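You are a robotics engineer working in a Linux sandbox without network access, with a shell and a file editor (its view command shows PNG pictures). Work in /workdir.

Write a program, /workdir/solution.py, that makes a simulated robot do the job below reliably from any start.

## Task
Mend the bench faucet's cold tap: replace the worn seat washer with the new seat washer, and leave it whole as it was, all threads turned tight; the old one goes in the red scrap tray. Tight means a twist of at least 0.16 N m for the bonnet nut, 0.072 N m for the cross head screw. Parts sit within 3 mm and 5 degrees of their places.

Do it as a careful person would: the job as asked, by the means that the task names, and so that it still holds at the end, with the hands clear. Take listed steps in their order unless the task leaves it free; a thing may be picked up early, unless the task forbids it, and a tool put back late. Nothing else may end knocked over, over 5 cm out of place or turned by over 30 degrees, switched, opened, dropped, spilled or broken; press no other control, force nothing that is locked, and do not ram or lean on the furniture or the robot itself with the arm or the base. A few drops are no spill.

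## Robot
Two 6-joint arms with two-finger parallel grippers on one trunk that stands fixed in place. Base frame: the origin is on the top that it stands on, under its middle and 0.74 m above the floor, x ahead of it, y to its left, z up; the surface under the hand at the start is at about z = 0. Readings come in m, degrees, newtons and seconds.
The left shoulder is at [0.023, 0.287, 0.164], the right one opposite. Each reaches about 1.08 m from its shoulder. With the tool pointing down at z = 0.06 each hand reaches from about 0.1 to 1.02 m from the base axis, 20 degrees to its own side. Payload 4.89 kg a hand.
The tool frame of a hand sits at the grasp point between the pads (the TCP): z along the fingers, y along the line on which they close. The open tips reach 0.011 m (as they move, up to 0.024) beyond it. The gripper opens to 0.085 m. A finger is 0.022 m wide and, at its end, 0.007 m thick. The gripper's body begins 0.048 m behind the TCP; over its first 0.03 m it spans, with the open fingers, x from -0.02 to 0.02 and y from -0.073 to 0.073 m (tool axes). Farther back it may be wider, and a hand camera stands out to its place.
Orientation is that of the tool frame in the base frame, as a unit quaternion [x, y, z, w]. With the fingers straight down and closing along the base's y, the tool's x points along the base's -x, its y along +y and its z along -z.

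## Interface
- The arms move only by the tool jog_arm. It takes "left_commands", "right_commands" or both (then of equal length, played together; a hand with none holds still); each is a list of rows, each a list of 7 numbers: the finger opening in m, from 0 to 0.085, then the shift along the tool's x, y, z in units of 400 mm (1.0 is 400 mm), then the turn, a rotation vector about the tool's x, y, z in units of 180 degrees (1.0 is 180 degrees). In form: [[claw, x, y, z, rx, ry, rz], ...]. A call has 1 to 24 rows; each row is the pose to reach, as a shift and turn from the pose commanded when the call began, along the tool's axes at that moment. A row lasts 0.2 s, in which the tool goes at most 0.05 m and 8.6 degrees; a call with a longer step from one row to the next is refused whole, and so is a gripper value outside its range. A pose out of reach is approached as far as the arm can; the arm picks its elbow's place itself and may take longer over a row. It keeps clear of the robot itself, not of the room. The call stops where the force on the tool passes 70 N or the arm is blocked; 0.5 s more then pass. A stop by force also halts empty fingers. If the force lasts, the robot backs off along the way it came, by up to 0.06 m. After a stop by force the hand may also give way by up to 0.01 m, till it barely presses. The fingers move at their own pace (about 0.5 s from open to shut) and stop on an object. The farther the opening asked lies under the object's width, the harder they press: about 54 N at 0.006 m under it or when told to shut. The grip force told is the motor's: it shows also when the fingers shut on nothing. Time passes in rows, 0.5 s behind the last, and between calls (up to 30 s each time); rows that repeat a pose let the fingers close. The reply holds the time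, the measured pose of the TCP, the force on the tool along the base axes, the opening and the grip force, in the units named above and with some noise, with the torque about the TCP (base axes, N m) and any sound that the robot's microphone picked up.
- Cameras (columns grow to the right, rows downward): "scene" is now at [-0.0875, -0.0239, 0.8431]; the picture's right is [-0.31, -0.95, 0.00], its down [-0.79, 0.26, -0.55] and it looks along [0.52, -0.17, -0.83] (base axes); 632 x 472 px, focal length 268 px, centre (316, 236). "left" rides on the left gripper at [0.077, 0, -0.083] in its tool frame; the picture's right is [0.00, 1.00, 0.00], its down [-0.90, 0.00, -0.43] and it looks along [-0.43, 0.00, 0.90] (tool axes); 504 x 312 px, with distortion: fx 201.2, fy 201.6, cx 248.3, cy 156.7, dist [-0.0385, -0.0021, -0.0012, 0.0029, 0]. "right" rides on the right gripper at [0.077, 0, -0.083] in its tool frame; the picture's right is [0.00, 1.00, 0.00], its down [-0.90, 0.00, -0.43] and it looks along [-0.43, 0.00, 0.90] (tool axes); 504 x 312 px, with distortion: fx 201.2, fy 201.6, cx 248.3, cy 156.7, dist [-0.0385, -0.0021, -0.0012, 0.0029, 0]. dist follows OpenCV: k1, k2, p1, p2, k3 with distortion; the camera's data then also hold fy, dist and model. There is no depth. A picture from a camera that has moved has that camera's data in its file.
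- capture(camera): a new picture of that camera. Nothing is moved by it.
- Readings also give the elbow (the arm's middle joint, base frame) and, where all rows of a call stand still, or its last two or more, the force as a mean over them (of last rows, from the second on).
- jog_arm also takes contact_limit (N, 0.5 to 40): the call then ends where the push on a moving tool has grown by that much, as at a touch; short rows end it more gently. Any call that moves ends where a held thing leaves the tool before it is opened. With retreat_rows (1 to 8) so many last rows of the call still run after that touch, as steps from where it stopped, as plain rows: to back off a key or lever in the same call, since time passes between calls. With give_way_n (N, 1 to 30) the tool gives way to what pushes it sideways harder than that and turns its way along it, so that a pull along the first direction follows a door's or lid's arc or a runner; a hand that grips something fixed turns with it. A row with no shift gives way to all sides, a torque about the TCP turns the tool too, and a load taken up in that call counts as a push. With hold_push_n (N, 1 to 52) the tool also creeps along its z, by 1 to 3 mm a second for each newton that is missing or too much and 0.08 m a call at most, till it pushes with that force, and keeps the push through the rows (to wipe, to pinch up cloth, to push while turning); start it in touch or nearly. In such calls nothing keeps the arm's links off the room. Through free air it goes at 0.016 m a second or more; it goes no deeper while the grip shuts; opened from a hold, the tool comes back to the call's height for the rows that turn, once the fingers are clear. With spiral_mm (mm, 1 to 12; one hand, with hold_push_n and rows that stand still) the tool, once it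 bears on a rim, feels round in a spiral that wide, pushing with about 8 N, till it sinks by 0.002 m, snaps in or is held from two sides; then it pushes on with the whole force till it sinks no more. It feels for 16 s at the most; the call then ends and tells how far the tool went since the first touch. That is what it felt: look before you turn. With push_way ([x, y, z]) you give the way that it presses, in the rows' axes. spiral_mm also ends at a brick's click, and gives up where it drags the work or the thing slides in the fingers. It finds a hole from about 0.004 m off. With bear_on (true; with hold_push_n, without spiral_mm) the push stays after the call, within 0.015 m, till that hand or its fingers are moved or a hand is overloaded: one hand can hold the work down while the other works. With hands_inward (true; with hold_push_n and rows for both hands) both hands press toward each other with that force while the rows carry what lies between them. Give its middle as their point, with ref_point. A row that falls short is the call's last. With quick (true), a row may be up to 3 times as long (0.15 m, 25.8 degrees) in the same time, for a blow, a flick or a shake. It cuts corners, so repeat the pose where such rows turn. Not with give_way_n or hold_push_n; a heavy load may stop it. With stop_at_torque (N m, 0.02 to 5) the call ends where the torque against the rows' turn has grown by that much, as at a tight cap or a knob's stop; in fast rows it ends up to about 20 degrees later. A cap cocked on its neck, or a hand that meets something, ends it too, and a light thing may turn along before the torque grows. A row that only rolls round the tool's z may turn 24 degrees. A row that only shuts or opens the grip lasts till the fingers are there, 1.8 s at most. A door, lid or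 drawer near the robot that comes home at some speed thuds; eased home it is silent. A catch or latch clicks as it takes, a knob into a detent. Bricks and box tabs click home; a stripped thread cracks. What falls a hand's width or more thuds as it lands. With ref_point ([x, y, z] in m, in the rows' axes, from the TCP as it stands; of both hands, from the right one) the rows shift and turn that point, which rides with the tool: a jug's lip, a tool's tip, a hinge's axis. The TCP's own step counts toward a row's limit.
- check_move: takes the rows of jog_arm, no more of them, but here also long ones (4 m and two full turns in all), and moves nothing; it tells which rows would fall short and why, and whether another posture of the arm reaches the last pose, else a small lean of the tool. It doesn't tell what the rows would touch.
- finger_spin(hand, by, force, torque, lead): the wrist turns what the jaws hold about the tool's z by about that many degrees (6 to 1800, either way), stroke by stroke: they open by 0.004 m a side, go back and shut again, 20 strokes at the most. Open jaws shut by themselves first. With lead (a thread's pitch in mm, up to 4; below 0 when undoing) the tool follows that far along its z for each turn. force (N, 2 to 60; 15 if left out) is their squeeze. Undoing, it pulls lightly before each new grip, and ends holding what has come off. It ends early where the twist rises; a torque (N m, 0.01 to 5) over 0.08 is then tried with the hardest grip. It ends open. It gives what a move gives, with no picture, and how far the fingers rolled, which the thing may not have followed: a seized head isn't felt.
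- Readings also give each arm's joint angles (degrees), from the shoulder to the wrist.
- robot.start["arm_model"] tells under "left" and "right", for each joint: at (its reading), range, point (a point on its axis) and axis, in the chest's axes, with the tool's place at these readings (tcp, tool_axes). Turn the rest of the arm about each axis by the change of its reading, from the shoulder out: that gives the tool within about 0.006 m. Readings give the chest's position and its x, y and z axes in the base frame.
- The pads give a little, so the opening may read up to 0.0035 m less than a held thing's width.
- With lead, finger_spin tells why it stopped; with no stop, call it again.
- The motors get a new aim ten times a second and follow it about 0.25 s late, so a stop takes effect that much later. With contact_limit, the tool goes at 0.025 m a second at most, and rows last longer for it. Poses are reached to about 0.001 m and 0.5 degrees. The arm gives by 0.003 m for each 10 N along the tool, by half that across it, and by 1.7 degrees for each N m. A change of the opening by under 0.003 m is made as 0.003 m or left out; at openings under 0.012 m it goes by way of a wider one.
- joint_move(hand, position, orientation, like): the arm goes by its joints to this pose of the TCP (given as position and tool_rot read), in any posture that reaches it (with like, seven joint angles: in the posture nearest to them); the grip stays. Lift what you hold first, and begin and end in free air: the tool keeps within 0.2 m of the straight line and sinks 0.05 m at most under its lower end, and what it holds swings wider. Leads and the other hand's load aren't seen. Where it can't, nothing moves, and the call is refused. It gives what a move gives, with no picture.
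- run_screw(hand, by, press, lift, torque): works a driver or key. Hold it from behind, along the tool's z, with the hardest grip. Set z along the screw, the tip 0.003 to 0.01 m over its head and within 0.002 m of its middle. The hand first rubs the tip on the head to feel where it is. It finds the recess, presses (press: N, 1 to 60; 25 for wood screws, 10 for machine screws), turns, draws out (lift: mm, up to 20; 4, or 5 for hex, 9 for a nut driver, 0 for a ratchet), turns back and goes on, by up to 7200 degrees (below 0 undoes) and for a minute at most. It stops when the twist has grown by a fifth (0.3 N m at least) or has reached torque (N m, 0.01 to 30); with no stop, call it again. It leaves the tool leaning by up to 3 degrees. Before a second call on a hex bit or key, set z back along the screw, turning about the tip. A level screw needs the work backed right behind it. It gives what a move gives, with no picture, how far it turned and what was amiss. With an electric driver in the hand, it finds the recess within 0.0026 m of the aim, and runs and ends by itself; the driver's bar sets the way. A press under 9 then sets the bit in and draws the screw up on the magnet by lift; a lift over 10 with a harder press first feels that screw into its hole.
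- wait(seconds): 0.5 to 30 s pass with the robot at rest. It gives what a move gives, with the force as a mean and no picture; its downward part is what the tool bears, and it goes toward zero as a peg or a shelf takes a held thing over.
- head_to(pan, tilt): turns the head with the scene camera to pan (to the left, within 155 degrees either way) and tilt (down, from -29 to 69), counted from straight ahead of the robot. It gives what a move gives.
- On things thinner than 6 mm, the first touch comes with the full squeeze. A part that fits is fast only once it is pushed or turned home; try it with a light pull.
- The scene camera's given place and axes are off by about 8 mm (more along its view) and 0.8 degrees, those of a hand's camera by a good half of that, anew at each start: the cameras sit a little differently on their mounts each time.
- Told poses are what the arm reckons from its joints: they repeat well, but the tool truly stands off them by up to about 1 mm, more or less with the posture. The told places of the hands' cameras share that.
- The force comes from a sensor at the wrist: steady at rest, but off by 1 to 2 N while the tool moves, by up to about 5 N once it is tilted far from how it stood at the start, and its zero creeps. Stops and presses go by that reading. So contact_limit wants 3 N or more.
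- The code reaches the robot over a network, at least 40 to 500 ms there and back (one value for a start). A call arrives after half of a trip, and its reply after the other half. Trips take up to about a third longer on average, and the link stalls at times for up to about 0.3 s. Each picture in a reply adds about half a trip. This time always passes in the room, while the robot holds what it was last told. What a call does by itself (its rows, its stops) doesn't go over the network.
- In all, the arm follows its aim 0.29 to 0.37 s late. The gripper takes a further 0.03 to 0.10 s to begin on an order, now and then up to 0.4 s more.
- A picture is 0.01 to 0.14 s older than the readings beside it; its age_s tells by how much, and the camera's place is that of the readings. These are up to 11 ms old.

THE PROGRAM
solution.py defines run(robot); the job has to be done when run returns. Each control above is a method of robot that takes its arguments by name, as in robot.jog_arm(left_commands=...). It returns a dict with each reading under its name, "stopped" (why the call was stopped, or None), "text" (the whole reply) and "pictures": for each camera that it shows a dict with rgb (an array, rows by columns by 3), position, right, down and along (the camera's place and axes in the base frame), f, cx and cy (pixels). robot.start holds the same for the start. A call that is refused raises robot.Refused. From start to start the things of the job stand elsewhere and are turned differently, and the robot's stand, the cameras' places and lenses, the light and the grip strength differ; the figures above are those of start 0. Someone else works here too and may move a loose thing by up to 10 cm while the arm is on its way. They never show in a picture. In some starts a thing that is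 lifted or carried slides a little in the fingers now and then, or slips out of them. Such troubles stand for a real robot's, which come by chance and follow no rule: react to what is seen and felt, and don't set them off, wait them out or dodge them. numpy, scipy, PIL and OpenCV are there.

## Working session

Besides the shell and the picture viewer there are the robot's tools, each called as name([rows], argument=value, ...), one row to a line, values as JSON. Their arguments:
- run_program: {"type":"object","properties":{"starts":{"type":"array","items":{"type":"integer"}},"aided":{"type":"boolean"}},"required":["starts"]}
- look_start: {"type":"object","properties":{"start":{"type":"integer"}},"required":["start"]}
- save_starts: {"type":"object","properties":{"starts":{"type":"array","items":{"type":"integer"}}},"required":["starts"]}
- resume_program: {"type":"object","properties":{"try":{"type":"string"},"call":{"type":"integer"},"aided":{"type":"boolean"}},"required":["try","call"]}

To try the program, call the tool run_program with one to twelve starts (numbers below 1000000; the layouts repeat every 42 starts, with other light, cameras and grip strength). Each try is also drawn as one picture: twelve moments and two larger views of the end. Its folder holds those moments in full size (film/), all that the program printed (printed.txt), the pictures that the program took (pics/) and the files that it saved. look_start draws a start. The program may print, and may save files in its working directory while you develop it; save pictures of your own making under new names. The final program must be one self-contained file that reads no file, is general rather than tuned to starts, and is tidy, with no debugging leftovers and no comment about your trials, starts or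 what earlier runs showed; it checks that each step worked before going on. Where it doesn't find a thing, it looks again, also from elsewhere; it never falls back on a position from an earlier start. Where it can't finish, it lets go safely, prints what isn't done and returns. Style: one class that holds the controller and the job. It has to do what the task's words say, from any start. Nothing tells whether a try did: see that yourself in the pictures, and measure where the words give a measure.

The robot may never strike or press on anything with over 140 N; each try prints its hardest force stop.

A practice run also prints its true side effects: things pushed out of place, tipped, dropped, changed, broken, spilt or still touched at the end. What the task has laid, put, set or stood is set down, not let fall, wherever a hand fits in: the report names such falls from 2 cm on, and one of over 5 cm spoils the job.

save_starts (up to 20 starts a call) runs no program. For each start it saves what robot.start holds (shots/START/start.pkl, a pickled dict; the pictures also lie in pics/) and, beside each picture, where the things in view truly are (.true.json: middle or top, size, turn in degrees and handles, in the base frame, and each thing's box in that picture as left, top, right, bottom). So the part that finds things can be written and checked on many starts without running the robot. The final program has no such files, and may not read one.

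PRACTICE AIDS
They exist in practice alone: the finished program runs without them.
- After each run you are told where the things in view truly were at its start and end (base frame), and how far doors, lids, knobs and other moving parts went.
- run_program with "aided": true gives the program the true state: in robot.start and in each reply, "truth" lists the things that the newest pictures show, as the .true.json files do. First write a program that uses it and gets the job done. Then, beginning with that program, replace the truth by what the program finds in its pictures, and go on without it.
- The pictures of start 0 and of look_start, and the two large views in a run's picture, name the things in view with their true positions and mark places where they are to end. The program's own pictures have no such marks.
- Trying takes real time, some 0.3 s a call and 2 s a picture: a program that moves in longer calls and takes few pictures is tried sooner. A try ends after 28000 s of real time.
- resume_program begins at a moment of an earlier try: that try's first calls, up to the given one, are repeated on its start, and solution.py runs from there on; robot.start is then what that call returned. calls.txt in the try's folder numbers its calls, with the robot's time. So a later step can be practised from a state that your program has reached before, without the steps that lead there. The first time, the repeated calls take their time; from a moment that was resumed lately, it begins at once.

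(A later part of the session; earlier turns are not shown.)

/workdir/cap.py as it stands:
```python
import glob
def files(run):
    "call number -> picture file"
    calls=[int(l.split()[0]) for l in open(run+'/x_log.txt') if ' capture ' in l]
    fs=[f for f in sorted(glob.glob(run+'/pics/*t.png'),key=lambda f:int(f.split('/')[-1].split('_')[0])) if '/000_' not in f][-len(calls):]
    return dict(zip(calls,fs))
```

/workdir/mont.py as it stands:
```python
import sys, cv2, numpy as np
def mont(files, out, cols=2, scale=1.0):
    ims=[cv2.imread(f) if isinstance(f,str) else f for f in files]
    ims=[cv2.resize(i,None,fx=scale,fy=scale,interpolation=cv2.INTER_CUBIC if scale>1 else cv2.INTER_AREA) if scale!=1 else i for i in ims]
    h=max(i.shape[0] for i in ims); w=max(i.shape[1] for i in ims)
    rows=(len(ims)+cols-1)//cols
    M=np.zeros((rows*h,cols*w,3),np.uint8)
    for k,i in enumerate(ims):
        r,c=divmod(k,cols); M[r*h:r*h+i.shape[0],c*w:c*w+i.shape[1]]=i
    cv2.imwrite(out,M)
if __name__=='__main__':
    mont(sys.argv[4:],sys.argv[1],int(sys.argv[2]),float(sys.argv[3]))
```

run_program(starts=[15,35,44,45,48,50,51,52,54,55,56,58], aided=true)

```text
start 15: the program ran to its end; ended at 186 s after 129 calls; force stops 0; side effects: none; picture: runs/043_start15/film.png
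truly, at the start (base frame, m): bench faucet middle [0.2, -0.015, 0.077], turned -83.0 degrees; fluted cold handle middle [0.235, -0.062, 0.116], turned -83.0 degrees; blue button cap middle [0.235, -0.062, 0.144], turned -83.0 degrees; scrap top [0.245, -0.288, 0.004], turned -114.0 degrees; faucet leaflet middle [0.581, -0.002, 0.133], turned -90.0 degrees; short cross screwdriver middle [0.361, 0.291, 0.086], turned -90.0 degrees; red shop towel middle [0.273, -0.574, 0.018], its own corners [[0.229, -0.565, 0.001], [0.193, -0.632, 0.015], [0.312, -0.722, 0.003], [0.291, -0.447, 0.001]], 33% lying open
truly, at the end (base frame, m): bench faucet middle [0.2, -0.015, 0.077], turned -83.0 degrees; new seat washer middle [0.37, -0.03, 0.006], turned -108.0 degrees; fluted cold handle middle [0.235, -0.062, 0.116], turned -83.0 degrees; blue button cap middle [0.235, -0.062, 0.144], turned -83.0 degrees; scrap top [0.245, -0.288, 0.004], turned -114.0 degrees; faucet leaflet middle [0.581, -0.002, 0.133], turned -90.0 degrees; short cross screwdriver middle [0.361, 0.291, 0.086], turned -90.0 degrees; red scrap tray middle [0.245, -0.288, 0.011], turned -114.0 degrees; faucet parts board middle [0.3, 0.31, 0.03], turned -90.0 degrees; red shop towel middle [0.273, -0.574, 0.018], its own corners [[0.229, -0.565, 0.001], [0.193, -0.632, 0.015], [0.312, -0.722, 0.003], [0.291, -0.447, 0.001]], 33% lying open
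Stopped: the new washer can't be stood upright. Not done: lay the new washer ready; find the cold tap's axis; take off the cap; undo the screw and take off the handle; take off the bonnet nut; pull the cartridge; put the worn washer in the scrap tray; drops.

start 35: the program ran to its end; ended at 72 s after 39 calls; force stops 0; side effects: none; picture: runs/043_start35/film.png
truly, at the start (base frame, m): bench faucet middle [0.265, 0.13, 0.077], turned -65.0 degrees; fluted cold handle middle [0.313, 0.096, 0.116], turned -65.0 degrees; blue button cap middle [0.313, 0.096, 0.144], turned -65.0 degrees; scrap top [0.303, -0.165, 0.004], turned -76.0 degrees; short cross screwdriver middle [0.419, 0.478, 0.086], turned -95.0 degrees; faucet leaflet middle [0.625, 0.14, 0.133], turned -90.0 degrees; faucet parts board middle [0.359, 0.503, 0.03], turned -95.0 degrees
truly, at the end (base frame, m): bench faucet middle [0.265, 0.13, 0.077], turned -65.0 degrees; new seat washer middle [0.174, 0.411, 0.006], turned -152.0 degrees; fluted cold handle middle [0.313, 0.096, 0.116], turned -65.0 degrees; blue button cap middle [0.313, 0.096, 0.144], turned -65.0 degrees; scrap top [0.303, -0.165, 0.004], turned -76.0 degrees; short cross screwdriver middle [0.419, 0.478, 0.086], turned -95.0 degrees; faucet parts board middle [0.359, 0.503, 0.03], turned -95.0 degrees
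   !! 32 left hand out of reach, approached as far as the arm can: row 2 (row 2: the arm would meet the robot's body; short by 0.005 m and 0.0 degrees)
   !! 33 left hand out of reach, approached as far as the arm can: row 1 (row 1: the arm would meet the robot's body; short by 0.005 m and 0.0 degrees)
   !! 34 left hand out of reach, approached as far as the arm can: row 1 (row 1: the arm would meet the robot's body; short by 0.005 m and 0.0 degrees)
   !! 35 left hand out of reach, approached as far as the arm can: row 1 (row 1: the arm would meet the robot's body; short by 0.005 m and 0.0 degrees)
   !! 36 left hand out of reach, approached as far as the arm can: row 2 (row 2: the arm would meet the robot's body; short by 0.006 m and 0.0 degrees)
Stopped: the left arm fell short of its aim. Not done: lay the new washer ready; find the cold tap's axis; take off the cap; undo the screw and take off the handle; take off the bonnet nut; pull the cartridge; put the worn washer in the scrap tray; drops.

start 44: the program ran to its end; ended at 698 s after 463 calls; force stops 0; side effects: none; picture: runs/043_start44/film.png
truly, at the start (base frame, m): bench faucet middle [0.28, -0.101, 0.077], turned -89.0 degrees; new seat washer middle [0.272, 0.081, 0.006], turned -123.0 degrees; fluted cold handle middle [0.31, -0.152, 0.116], turned -89.0 degrees; blue button cap middle [0.31, -0.152, 0.144], turned -89.0 degrees; scrap top [0.329, -0.403, 0.004], turned -112.0 degrees; short cross screwdriver middle [0.352, 0.21, 0.086], turned -99.0 degrees; red shop towel middle [0.323, -0.674, 0.018], its own corners [[0.279, -0.665, 0.001], [0.243, -0.732, 0.015], [0.362, -0.822, 0.003], [0.341, -0.547, 0.001]], 33% lying open; faucet leaflet middle [0.621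, -0.181, 0.133], turned -88.0 degrees; red scrap tray middle [0.329, -0.403, 0.011], turned -112.0 degrees
truly, at the end (base frame, m): bench faucet middle [0.28, -0.102, 0.077], turned -89.0 degrees; new seat washer middle [0.441, -0.149, 0.006], turned -124.0 degrees; fluted cold handle middle [0.18, -0.152, 0.024], turned -91.0 degrees; blue button cap middle [0.329, -0.166, 0.088], turned -87.0 degrees; cold stem cartridge middle [0.329, -0.208, 0.083], turned -87.0 degrees; bonnet nut middle [0.457, -0.109, 0.013], turned -116.0 degrees; cross head screw middle [-0.003, -0.172, 0.004], turned 74.0 degrees; scrap top [0.329, -0.403, 0.004], turned -112.0 degrees; red scrap tray middle [0.329, -0.403, 0.011], turned -112.0 degrees
fluted cold handle ([0.18, -0.152, 0.024], 180, -91.0)
bonnet nut ([0.457, -0.109, 0.013], 0, -116.0)
cold stem cartridge ([0.329, -0.208, 0.083], 0, -87.0)
blue button cap ([0.329, -0.166, 0.088], 0, -87.0)
cross head screw ([-0.003, -0.172, 0.004], 77, 74.0)
The cold tap has its new washer and is whole again.

start 45: the program ran to its end; ended at 726 s after 435 calls; force stops 0; side effects: bf index on the floor; picture: runs/043_start45/film.png
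truly, at the start (base frame, m): bench faucet middle [0.232, -0.174, 0.077], turned -128.0 degrees; fluted cold handle middle [0.224, -0.231, 0.116], turned -128.0 degrees; blue button cap middle [0.224, -0.231, 0.144], turned -128.0 degrees; scrap top [0.213, -0.446, 0.004], turned -88.0 degrees; faucet leaflet middle [0.525, -0.143, 0.133], turned -90.0 degrees; short cross screwdriver middle [0.32, 0.138, 0.086], turned -89.0 degrees; faucet parts board middle [0.259, 0.157, 0.03], turned -89.0 degrees
truly, at the end (base frame, m): bench faucet middle [0.232, -0.174, 0.077], turned -128.0 degrees; new seat washer middle [0.327, -0.317, 0.006], turned -74.0 degrees; fluted cold handle middle [0.225, -0.233, 0.105], turned -128.0 degrees; blue button cap middle [-1.605, 0.515, -0.733], turned 33.0 degrees; cold stem cartridge middle [0.295, -0.31, 0.009], turned -144.0 degrees; bonnet nut middle [0.168, -0.314, 0.013], turned -29.0 degrees; cross head screw middle [0.226, -0.233, 0.123], turned 23.0 degrees; scrap top [0.212, -0.447, 0.004], turned -88.0 degrees; red scrap tray middle [0.212, -0.447, 0.011], turned -88.0 degrees; faucet leaflet middle [0.525, -0.143, 0.133], turned -90.0 degrees; short cross screwdriver middle [0.321, 0.137, 0.086], turned -90.0 degrees; faucet parts board middle [0.259, 0.156, 0.03], turned -90.0 degrees
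fluted cold handle ([0.225, -0.233, 0.105], 0, -128.0)
bonnet nut ([0.168, -0.314, 0.013], 180, -29.0)
cold stem cartridge ([0.295, -0.31, 0.009], 103, -144.0)
blue button cap ([-1.605, 0.515, -0.733], 180, 33.0)
cross head screw ([0.226, -0.233, 0.123], 0, 23.0)
The cold tap has its new washer and is whole again.

start 48: the program ran to its end; ended at 751 s after 453 calls; force stops 0; side effects: bf cartridge on the floor; picture: runs/043_start48/film.png
truly, at the start (base frame, m): bench faucet middle [0.266, 0.115, 0.077], turned -56.0 degrees; fluted cold handle middle [0.319, 0.089, 0.116], turned -56.0 degrees; blue button cap middle [0.319, 0.089, 0.144], turned -56.0 degrees; scrap top [0.318, -0.134, 0.004], turned -96.0 degrees; short cross screwdriver middle [0.423, 0.468, 0.086], turned -90.0 degrees; faucet leaflet middle [0.624, 0.096, 0.133], turned -90.0 degrees; faucet parts board middle [0.362, 0.487, 0.03], turned -90.0 degrees; red scrap tray middle [0.318, -0.134, 0.011], turned -96.0 degrees
truly, at the end (base frame, m): 
fluted cold handle ([0.318, 0.087, 0.105], 0, -55.0)
bonnet nut ([0.318, 0.089, 0.198], 0, 64.0)
cold stem cartridge ([-0.895, -1.118, -0.731], 103, -124.0)
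blue button cap ([0.149, -0.032, 0.007], 0, -34.0)
cross head screw ([0.319, 0.086, 0.123], 0, 53.0)
The cold tap has its new washer and is whole again.

start 50: the program ran to its end; ended at 734 s after 424 calls; force stops 0; side effects: none; picture: runs/043_start50/film.png
truly, at the start (base frame, m): bench faucet middle [0.376, -0.038, 0.077], turned -76.0 degrees; fluted cold handle middle [0.416, -0.08, 0.116], turned -76.0 degrees; blue button cap middle [0.416, -0.08, 0.144], turned -76.0 degrees; scrap top [0.338, -0.338, 0.004], turned -113.0 degrees; short cross screwdriver middle [0.376, 0.261, 0.086], turned -94.0 degrees; faucet leaflet middle [0.625, -0.075, 0.133], turned -90.0 degrees; faucet parts board middle [0.316, 0.285, 0.03], turned -94.0 degrees
truly, at the end (base frame, m): bench faucet middle [0.374, -0.038, 0.077], turned -77.0 degrees; new seat washer middle [0.204, 0.184, 0.015], turned 167.0 degrees; fluted cold handle middle [0.415, -0.079, 0.105], turned -77.0 degrees; blue button cap middle [0.265, -0.105, 0.007], turned -38.0 degrees; cold stem cartridge middle [0.494, -0.274, 0.021], turned -77.0 degrees; bonnet nut middle [0.275, -0.058, 0.014], turned -53.0 degrees; cross head screw middle [0.414, -0.08, 0.123], turned 175.0 degrees; scrap top [0.338, -0.339, 0.004], turned -113.0 degrees; faucet leaflet middle [0.625, -0.075, 0.133], turned -90.0 degrees; red scrap tray middle [0.338, -0.339, 0.011], turned -113.0 degrees; short cross screwdriver middle [0.377, 0.261, 0.086], turned -94.0 degrees; red shop towel middle [0.323, -0.624, 0.018], its own corners [[0.279, -0.615, 0.001], [0.243, -0.682, 0.015], [0.361, -0.773, 0.003], [0.341, -0.497, 0.001]], 33% lying open; faucet parts board middle [0.318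, 0.286, 0.03], turned -94.0 degrees
fluted cold handle ([0.418, -0.08, 0.105], 0, -76.0)
bonnet nut ([0.275, -0.058, 0.014], 90, -53.0)
cold stem cartridge ([0.494, -0.274, 0.021], 0, -77.0)
blue button cap ([0.265, -0.105, 0.007], 180, -38.0)
cross head screw ([0.417, -0.08, 0.123], 0, 176.0)
The cold tap has its new washer and is whole again.

start 51: the program ran to its end; ended at 641 s after 392 calls; force stops 1, the hardest at 144 N; side effects: none; picture: runs/043_start51/film.png
truly, at the start (base frame, m): bench faucet middle [0.189, -0.094, 0.077], turned -103.0 degrees; fluted cold handle middle [0.206, -0.15, 0.116], turned -103.0 degrees; blue button cap middle [0.206, -0.15, 0.144], turned -103.0 degrees; scrap top [0.259, -0.427, 0.004], turned -53.0 degrees; faucet leaflet middle [0.548, 0.014, 0.133], turned -90.0 degrees; red shop towel middle [0.273, -0.674, 0.018], its own corners [[0.229, -0.665, 0.001], [0.193, -0.732, 0.015], [0.312, -0.822, 0.003], [0.291, -0.547, 0.001]], 33% lying open; red scrap tray middle [0.259, -0.427, 0.011], turned -53.0 degrees; short cross screwdriver middle [0.315, 0.206, 0.086], turned -97.0 degrees
truly, at the end (base frame, m): bench faucet middle [0.189, -0.094, 0.077], turned -103.0 degrees; new seat washer middle [0.168, 0.143, 0.015], turned 91.0 degrees; fluted cold handle middle [0.407, -0.243, 0.024], turned -121.0 degrees; blue button cap middle [0.208, -0.152, 0.1], turned -104.0 degrees; cold stem cartridge middle [0.591, -0.242, 0.009], turned -46.0 degrees; bonnet nut middle [0.39, -0.137, 0.013], turned -50.0 degrees; faucet leaflet middle [0.551, -0.003, 0.133], turned -75.0 degrees; red scrap tray middle [0.259, -0.427, 0.011], turned -53.0 degrees
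fluted cold handle ([0.407, -0.243, 0.024], 180, -121.0)
bonnet nut ([0.39, -0.137, 0.013], 180, -50.0)
cold stem cartridge ([0.591, -0.242, 0.009], 103, -46.0)
   !! 390 stopped in row 4 (right hand): the force on the tool passed its limit at 144 N (the readings are from after the stop); the commanded pose is now the measured one
Stopped: the right arm was stopped: stopped in row 4 (right hand): the force on the tool passed its limit at 144 N (the readings are from after the stop); the commanded pose is now the measured one. Not done: drops.

start 52: the program ran to its end; ended at 802 s after 501 calls; force stops 0; side effects: none; picture: runs/043_start52/film.png
truly, at the start (base frame, m): bench faucet middle [0.238, 0.141, 0.077], turned -54.0 degrees; fluted cold handle middle [0.291, 0.117, 0.116], turned -54.0 degrees; blue button cap middle [0.291, 0.117, 0.144], turned -54.0 degrees; scrap top [0.306, -0.132, 0.004], turned -63.0 degrees; short cross screwdriver middle [0.368, 0.48, 0.086], turned -74.0 degrees; faucet leaflet middle [0.623, 0.133, 0.133], turned -88.0 degrees; red scrap tray middle [0.306, -0.132, 0.011], turned -63.0 degrees
truly, at the end (base frame, m): bench faucet middle [0.238, 0.141, 0.077], turned -54.0 degrees; new seat washer middle [0.426, 0.161, 0.006], turned 97.0 degrees; fluted cold handle middle [0.139, -0.017, 0.02], turned -54.0 degrees; blue button cap middle [0.514, 0.194, 0.011], turned 116.0 degrees; cold stem cartridge middle [0.408, 0.163, 0.009], turned 164.0 degrees; bonnet nut middle [0.291, 0.117, 0.104], turned 64.0 degrees; scrap top [0.306, -0.132, 0.004], turned -63.0 degrees; faucet leaflet middle [0.623, 0.133, 0.133], turned -88.0 degrees; faucet parts board middle [0.304, 0.481, 0.03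], turned -74.0 degrees; red scrap tray middle [0.306, -0.132, 0.011], turned -63.0 degrees
fluted cold handle ([0.139, -0.017, 0.02], 90, -54.0)
bonnet nut ([0.291, 0.117, 0.104], 0, 64.0)
cold stem cartridge ([0.408, 0.163, 0.009], 103, 164.0)
blue button cap ([0.514, 0.194, 0.011], 90, 116.0)
cross head screw ([0.095, -0.078, 0.004], 77, 23.0)
The cold tap has its new washer and is whole again.

start 54: the program ran to its end; ended at 536 s after 285 calls; force stops 0; side effects: none; picture: runs/043_start54/film.png
truly, at the start (base frame, m): bench faucet middle [0.26, 0.065, 0.077], turned -61.0 degrees; new seat washer middle [0.263, 0.387, 0.015], turned 147.0 degrees; fluted cold handle middle [0.31, 0.034, 0.116], turned -61.0 degrees; blue button cap middle [0.31, 0.034, 0.144], turned -61.0 degrees; scrap top [0.298, -0.24, 0.004], turned -69.0 degrees; short cross screwdriver middle [0.396, 0.371, 0.086], turned -85.0 degrees; faucet leaflet middle [0.623, 0.051, 0.133], turned -91.0 degrees; red scrap tray middle [0.298, -0.24, 0.011], turned -69.0 degrees
truly, at the end (base frame, m): bench faucet middle [0.26, 0.065, 0.077], turned -61.0 degrees; new seat washer middle [0.424, 0.114, 0.006], turned 118.0 degrees; fluted cold handle middle [0.39, -0.09, 0.024], turned -61.0 degrees; blue button cap middle [0.18, -0.03, 0.007], turned -61.0 degrees; cold stem cartridge middle [0.233, -0.175, 0.009], turned -95.0 degrees; bonnet nut middle [0.22, -0.1, 0.013], turned 59.0 degrees; scrap top [0.298, -0.242, 0.004], turned -69.0 degrees; red scrap tray middle [0.298, -0.242, 0.011], turned -69.0 degrees; faucet leaflet middle [0.623, 0.051, 0.133], turned -91.0 degrees; red shop towel middle [0.323, -0.524, 0.018], its own corners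 [[0.279, -0.515, 0.001], [0.243, -0.582, 0.015], [0.361, -0.673, 0.003], [0.341, -0.397, 0.001]], 33% lying open
   !! 282 stopped in row 5 (left hand): the held thing left the tool; the commanded pose is now the measured one
Stopped: the cartridge has left the fingers. Not done: pull the cartridge; put the worn washer in the scrap tray; drops.

start 55: the program ran to its end; ended at 881 s after 479 calls; force stops 0; side effects: none; picture: runs/043_start55/film.png
truly, at the start (base frame, m): bench faucet middle [0.271, -0.155, 0.077], turned -109.0 degrees; new seat washer middle [0.248, 0.044, 0.006], turned 89.0 degrees; fluted cold handle middle [0.282, -0.212, 0.116], turned -109.0 degrees; blue button cap middle [0.282, -0.212, 0.144], turned -109.0 degrees; scrap top [0.325, -0.439, 0.004], turned -102.0 degrees; red shop towel middle [0.323, -0.724, 0.018], its own corners [[0.279, -0.715, 0.001], [0.243, -0.782, 0.015], [0.361, -0.873, 0.003], [0.341, -0.597, 0.001]], 33% lying open; short cross screwdriver middle [0.409, 0.19, 0.086], turned -86.0 degrees; faucet leaflet middle [0.629, -0.218, 0.133], turned -89.0 degrees; red scrap tray middle [0.325, -0.439, 0.011], turned -102.0 degrees; faucet parts board middle [0.346, 0.205, 0.03], turned -86.0 degrees
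truly, at the end (base frame, m): bench faucet middle [0.271, -0.155, 0.077], turned -109.0 degrees; new seat washer middle [0.411, -0.27, 0.006], turned 89.0 degrees; fluted cold handle middle [0.375, -0.206, 0.024], turned -106.0 degrees; blue button cap middle [0.181, -0.174, 0.007], turned -117.0 degrees; cold stem cartridge middle [0.357, -0.18, 0.021], turned -26.0 degrees; bonnet nut middle [0.406, -0.337, 0.014], turned -141.0 degrees; scrap top [0.325, -0.439, 0.004], turned -102.0 degrees; red scrap tray middle [0.325, -0.439, 0.011], turned -102.0 degrees; faucet leaflet middle [0.63, -0.218, 0.133], turned -89.0 degrees
fluted cold handle ([0.375, -0.206, 0.024], 0, -106.0)
bonnet nut ([0.406, -0.337, 0.014], 90, -141.0)
cold stem cartridge ([0.358, -0.18, 0.021], 103, -25.0)
blue button cap ([0.181, -0.174, 0.007], 180, -117.0)
cross head screw ([0.288, -0.252, 0.016], 77, 174.0)
The cold tap has its new washer and is whole again.

start 56: the program ran to its end; ended at 726 s after 459 calls; force stops 0; side effects: none; picture: runs/043_start56/film.png
truly, at the start (base frame, m): bench faucet middle [0.348, -0.039, 0.077], turned -70.0 degrees; fluted cold handle middle [0.393, -0.077, 0.116], turned -70.0 degrees; blue button cap middle [0.393, -0.077, 0.144], turned -70.0 degrees; scrap top [0.298, -0.352, 0.004], turned -124.0 degrees; faucet leaflet middle [0.621, -0.025, 0.133], turned -90.0 degrees; short cross screwdriver middle [0.369, 0.241, 0.086], turned -96.0 degrees
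truly, at the end (base frame, m): bench faucet middle [0.348, -0.039, 0.077], turned -70.0 degrees; new seat washer middle [0.28, -0.171, 0.006], turned 129.0 degrees; fluted cold handle middle [0.314, -0.179, 0.02], turned 153.0 degrees; blue button cap middle [0.42, -0.166, 0.007], turned -76.0 degrees; cold stem cartridge middle [0.395, -0.172, 0.021], turned -71.0 degrees; bonnet nut middle [0.302, -0.078, 0.013], turned 56.0 degrees; faucet leaflet middle [0.621, -0.025, 0.133], turned -90.0 degrees; red scrap tray middle [0.298, -0.352, 0.011], turned -124.0 degrees; red shop towel middle [0.323, -0.624, 0.018], its own corners [[0.279, -0.615, 0.001], [0.243, -0.682, 0.015], [0.362, -0.772, 0.003], [0.341, -0.497, 0.001]], 33% lying open
fluted cold handle ([0.314, -0.179, 0.02], 90, 153.0)
bonnet nut ([0.302, -0.078, 0.013], 0, 56.0)
cold stem cartridge ([0.395, -0.172, 0.021], 0, -71.0)
blue button cap ([0.42, -0.166, 0.007], 0, -76.0)
cross head screw ([0.045, -0.114, 0.004], 77, 7.0)
The cold tap has its new washer and is whole again.

start 58: the program ran to its end; ended at 732 s after 439 calls; force stops 0; side effects: none; picture: runs/043_start58/film.png
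truly, at the start (base frame, m): bench faucet middle [0.341, -0.088, 0.077], turned -96.0 degrees; fluted cold handle middle [0.364, -0.142, 0.116], turned -96.0 degrees; blue button cap middle [0.364, -0.142, 0.144], turned -96.0 degrees; faucet leaflet middle [0.571, -0.166, 0.133], turned -90.0 degrees; short cross screwdriver middle [0.365, 0.199, 0.086], turned -84.0 degrees
truly, at the end (base frame, m): 
fluted cold handle ([0.435, -0.358, 0.02], 90, 57.0)
bonnet nut ([0.364, -0.143, 0.197], 0, 23.0)
cold stem cartridge ([0.13, -0.16, 0.021], 0, -96.0)
blue button cap ([0.22, -0.15, 0.007], 0, -97.0)
cross head screw ([0.349, -0.279, 0.008], 180, -22.0)
The cold tap has its new washer and is whole again.
```

```bash
cd /workdir && tail -9 runs/043_start51/x_log.txt | cut -c1-130; echo; grep "find_part\|close_on\|set_down<shift.*STOP" runs/043_start15/x_log.txt | cut -c1-120 | head -14; echo; tail -14 runs/043_start35/x_log.txt | grep -v '!!' | cut -c1-120; echo; tail -9 runs/043_start54/x_log.txt | cut -c1-130; grep -h "~pull" runs/043_*/x_log.txt | awk '{a[$2]=a[$2]" "$NF} END{for(k in a) print k,a[k]}'; python - <<'E'
import cv2,glob
from mont import mont
from cap import files
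f=sorted(glob.glob('runs/043_start51/film/*.png'))[-1]
p=files('runs/043_start51'); 
mont([f,sorted(glob.glob('runs/043_start51/pics/*_right.png'))[1]],'v/a.png',2,1.2)
E
```

```text
389  632.5 r   590.9  -242.5  209.3    5.0  -0.0 F   0.0  -0.7   1.2 Tz  0.02 g 85.3  0N move<travel<drops  
   ~moved 389 faucet leaflet [0.548, 0.014, 0.133] -> [0.566, 0.005, 0.133] yaw -90.0 -85.0 tilt 0
390  634.5 r   583.2  -239.8  140.2    6.6  -0.6 F  -3.3  -0.9   4.5 Tz  0.12 g 80.8  0N move<travel<drops  STOP
   !! 390 stopped in row 4 (right hand): the force on the tool passed its limit at 144 N (the readings are from after the stop); t
   ~moved 390 faucet leaflet [0.566, 0.005, 0.133] -> [0.547, -0.017, 0.133] yaw -85.0 -73.0 tilt 0
391  636.2 r   580.9  -240.7  143.5    6.7  -0.7 F  -4.8  -3.6   8.3 Tz  0.18 g 84.0  0N set_fingers<let_go_safely  
   ~moved 391 faucet leaflet [0.547, -0.017, 0.133] -> [0.549, -0.01, 0.133] yaw -73.0 -74.0 tilt 0
392  640.8 r   581.9  -239.7  211.0    6.7  -0.6 F   0.9  -0.5   0.1 Tz  0.00 g 84.8  0N feel<let_go_safely  
   ~moved 392 faucet leaflet [0.549, -0.01, 0.133] -> [0.551, -0.003, 0.133] yaw -74.0 -75.0 tilt 0

   ~find_part new washer [0.137  0.2462 0.    ] n=2323 err 4.6 true [0.139, 0.242, 0.006] tilt 0
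   ~find_part new washer [0.1422 0.2421 0.    ] n=1614 err 3.2 true [0.139, 0.242, 0.006] tilt 0
   ~find_part new washer [0.1423 0.2422 0.    ] n=1601 err 3.4 true [0.139, 0.242, 0.006] tilt 0
 41   51.1 l   147.5   242.2   28.3    0.1  35.0 F   0.3  -0.4  -0.3 Tz -0.06 g 12.1 23N set_fingers<close_on<grip_loose
 49   64.9 l   375.3   -30.3   28.4    0.0  34.9 F   0.1  -0.1   0.2 Tz -0.02 g 12.1 23N feel<set_down<shift_loose<take_
   ~find_part new washer [ 0.3685 -0.0307  0.    ] n=0 err 1.6 true [0.367, -0.03, 0.006] tilt 0
 64   87.1 l   369.0   -30.6   26.3 -170.1  -0.1 F  -0.4  -0.4   0.5 Tz  0.01 g 11.5 27N set_fingers<close_on<grip_loose
 68   93.9 l   370.4   -29.7   25.7 -170.1  -0.1 F   0.0  -0.4   1.3 Tz  0.00 g 11.5 27N feel<set_down<shift_loose<take_
   ~find_part new washer [ 0.3705 -0.0303  0.    ] n=0 err 2.0 true [0.369, -0.029, 0.006] tilt 0
 78  106.9 l   370.5   -30.9   26.1 -169.7   0.0 F  -0.3  -0.3   0.5 Tz  0.01 g 11.5 26N set_fingers<close_on<grip_loose
 82  113.7 l   370.0   -30.9   25.7 -169.7   0.0 F   0.1  -0.4   1.1 Tz  0.02 g 11.5 26N feel<set_down<shift_loose<take_
   ~find_part new washer [ 0.3701 -0.0315  0.    ] n=0 err 1.2 true [0.369, -0.031, 0.006] tilt 0
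 92  126.4 l   370.4   -31.7   26.1 -170.2  -0.0 F  -0.2   0.2   0.7 Tz  0.02 g 11.5 26N set_fingers<close_on<grip_loose
 96  133.2 l   370.4   -30.2   25.7 -170.2   0.0 F  -0.4  -0.1   1.1 Tz  0.02 g 11.5 26N feel<set_down<shift_loose<take_

 31   53.4 l   221.0   403.7   68.6    0.0  45.0 F   1.1  -1.0   0.9 Tz -0.08 g 29.6  0N set_fingers<open_for<grip_loose
 32   54.8 l   189.4   410.8   51.7    0.0  45.0 F   1.5  -1.1   1.2 Tz -0.08 g 29.6  0N move<settle<grip_loose<take_loo
 33   56.0 l   188.1   410.5   51.7    0.0  45.0 F   1.0  -1.1   1.3 Tz -0.09 g 29.6  0N move<settle<grip_loose<take_loo
 34   57.2 l   188.1   410.5   51.7    0.0  45.0 F   1.4  -0.9   1.4 Tz -0.07 g 29.6  0N move<settle<grip_loose<take_loo
 35   58.4 l   188.1   410.5   51.7    0.0  45.0 F   1.4  -1.2   1.4 Tz -0.10 g 29.6  0N move<settle<grip_loose<take_loo
 36   59.8 l   188.2   410.3   50.7   -0.0  44.9 F   1.2  -1.4   0.8 Tz -0.13 g 29.6  0N feel<grip_loose<take_loose<lay_
 37   61.8 l   188.2   410.3   50.7   -0.0  44.9 F   1.3  -1.2   0.8 Tz -0.11 g 41.6  0N set_fingers<let_go_safely  
 38   67.0 l   187.7   410.3  133.8    0.0  45.0 F   1.3  -0.8   0.6 Tz -0.08 g 41.6  0N feel<let_go_safely  
 39   72.0 l   187.6   409.9  209.5    0.0  45.0 F   1.5  -1.0   0.4 Tz -0.08 g 41.6  0N feel<let_go_safely  

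276  517.7 l   310.5    33.7  139.0  -61.7  -0.2 F   0.5  -0.3  -0.7 Tz -0.01 g 20.4 40N pull_free<pull<take_off  
277  520.8 l   310.0    33.6  182.1  -61.7  -0.2 F   0.9  -0.6   0.1 Tz -0.01 g 20.4 39N feel<pull_free<pull<take_off  
280  522.0 l   310.0    33.9  213.1  -61.7  -0.2 F   0.2  -0.2  -0.8 Tz  0.00 g 20.4 40N move<travel<set_down<park<take_off  
281  523.9 l   309.5  -130.1  212.5  -61.7  -0.3 F   0.0  -0.6  -0.6 Tz  0.01 g 20.4 40N move<travel<set_down<park<take_off  
282  525.4 l   310.2  -130.2   62.7  -61.7   0.1 F   0.4  -0.7   0.1 Tz  0.02 g  0.0 30N move<travel<set_down<park<take_off thud S
   !! 282 stopped in row 5 (left hand): the held thing left the tool; the commanded pose is now the measured one
283  527.1 l   310.2  -130.0   62.6  -61.7   0.1 F   0.4  -0.6  -0.1 Tz  0.01 g 12.0  0N set_fingers<let_go_safely  
284  531.6 l   309.8  -129.8  138.4  -61.7   0.1 F  -0.7  -1.2  -0.4 Tz  0.00 g 12.0  0N feel<let_go_safely  
285  536.1 l   310.1  -130.1  210.5  -61.7   0.1 F  -0.2  -0.6  -0.5 Tz -0.02 g 12.0  0N feel<let_go_safely  
cartridge  19 25 16 22 19 23 20 15 16 13
worn  0 0 0 0 0 0 0 0 0
blue  0 0 0 0 0 0 0 0 0 0
```

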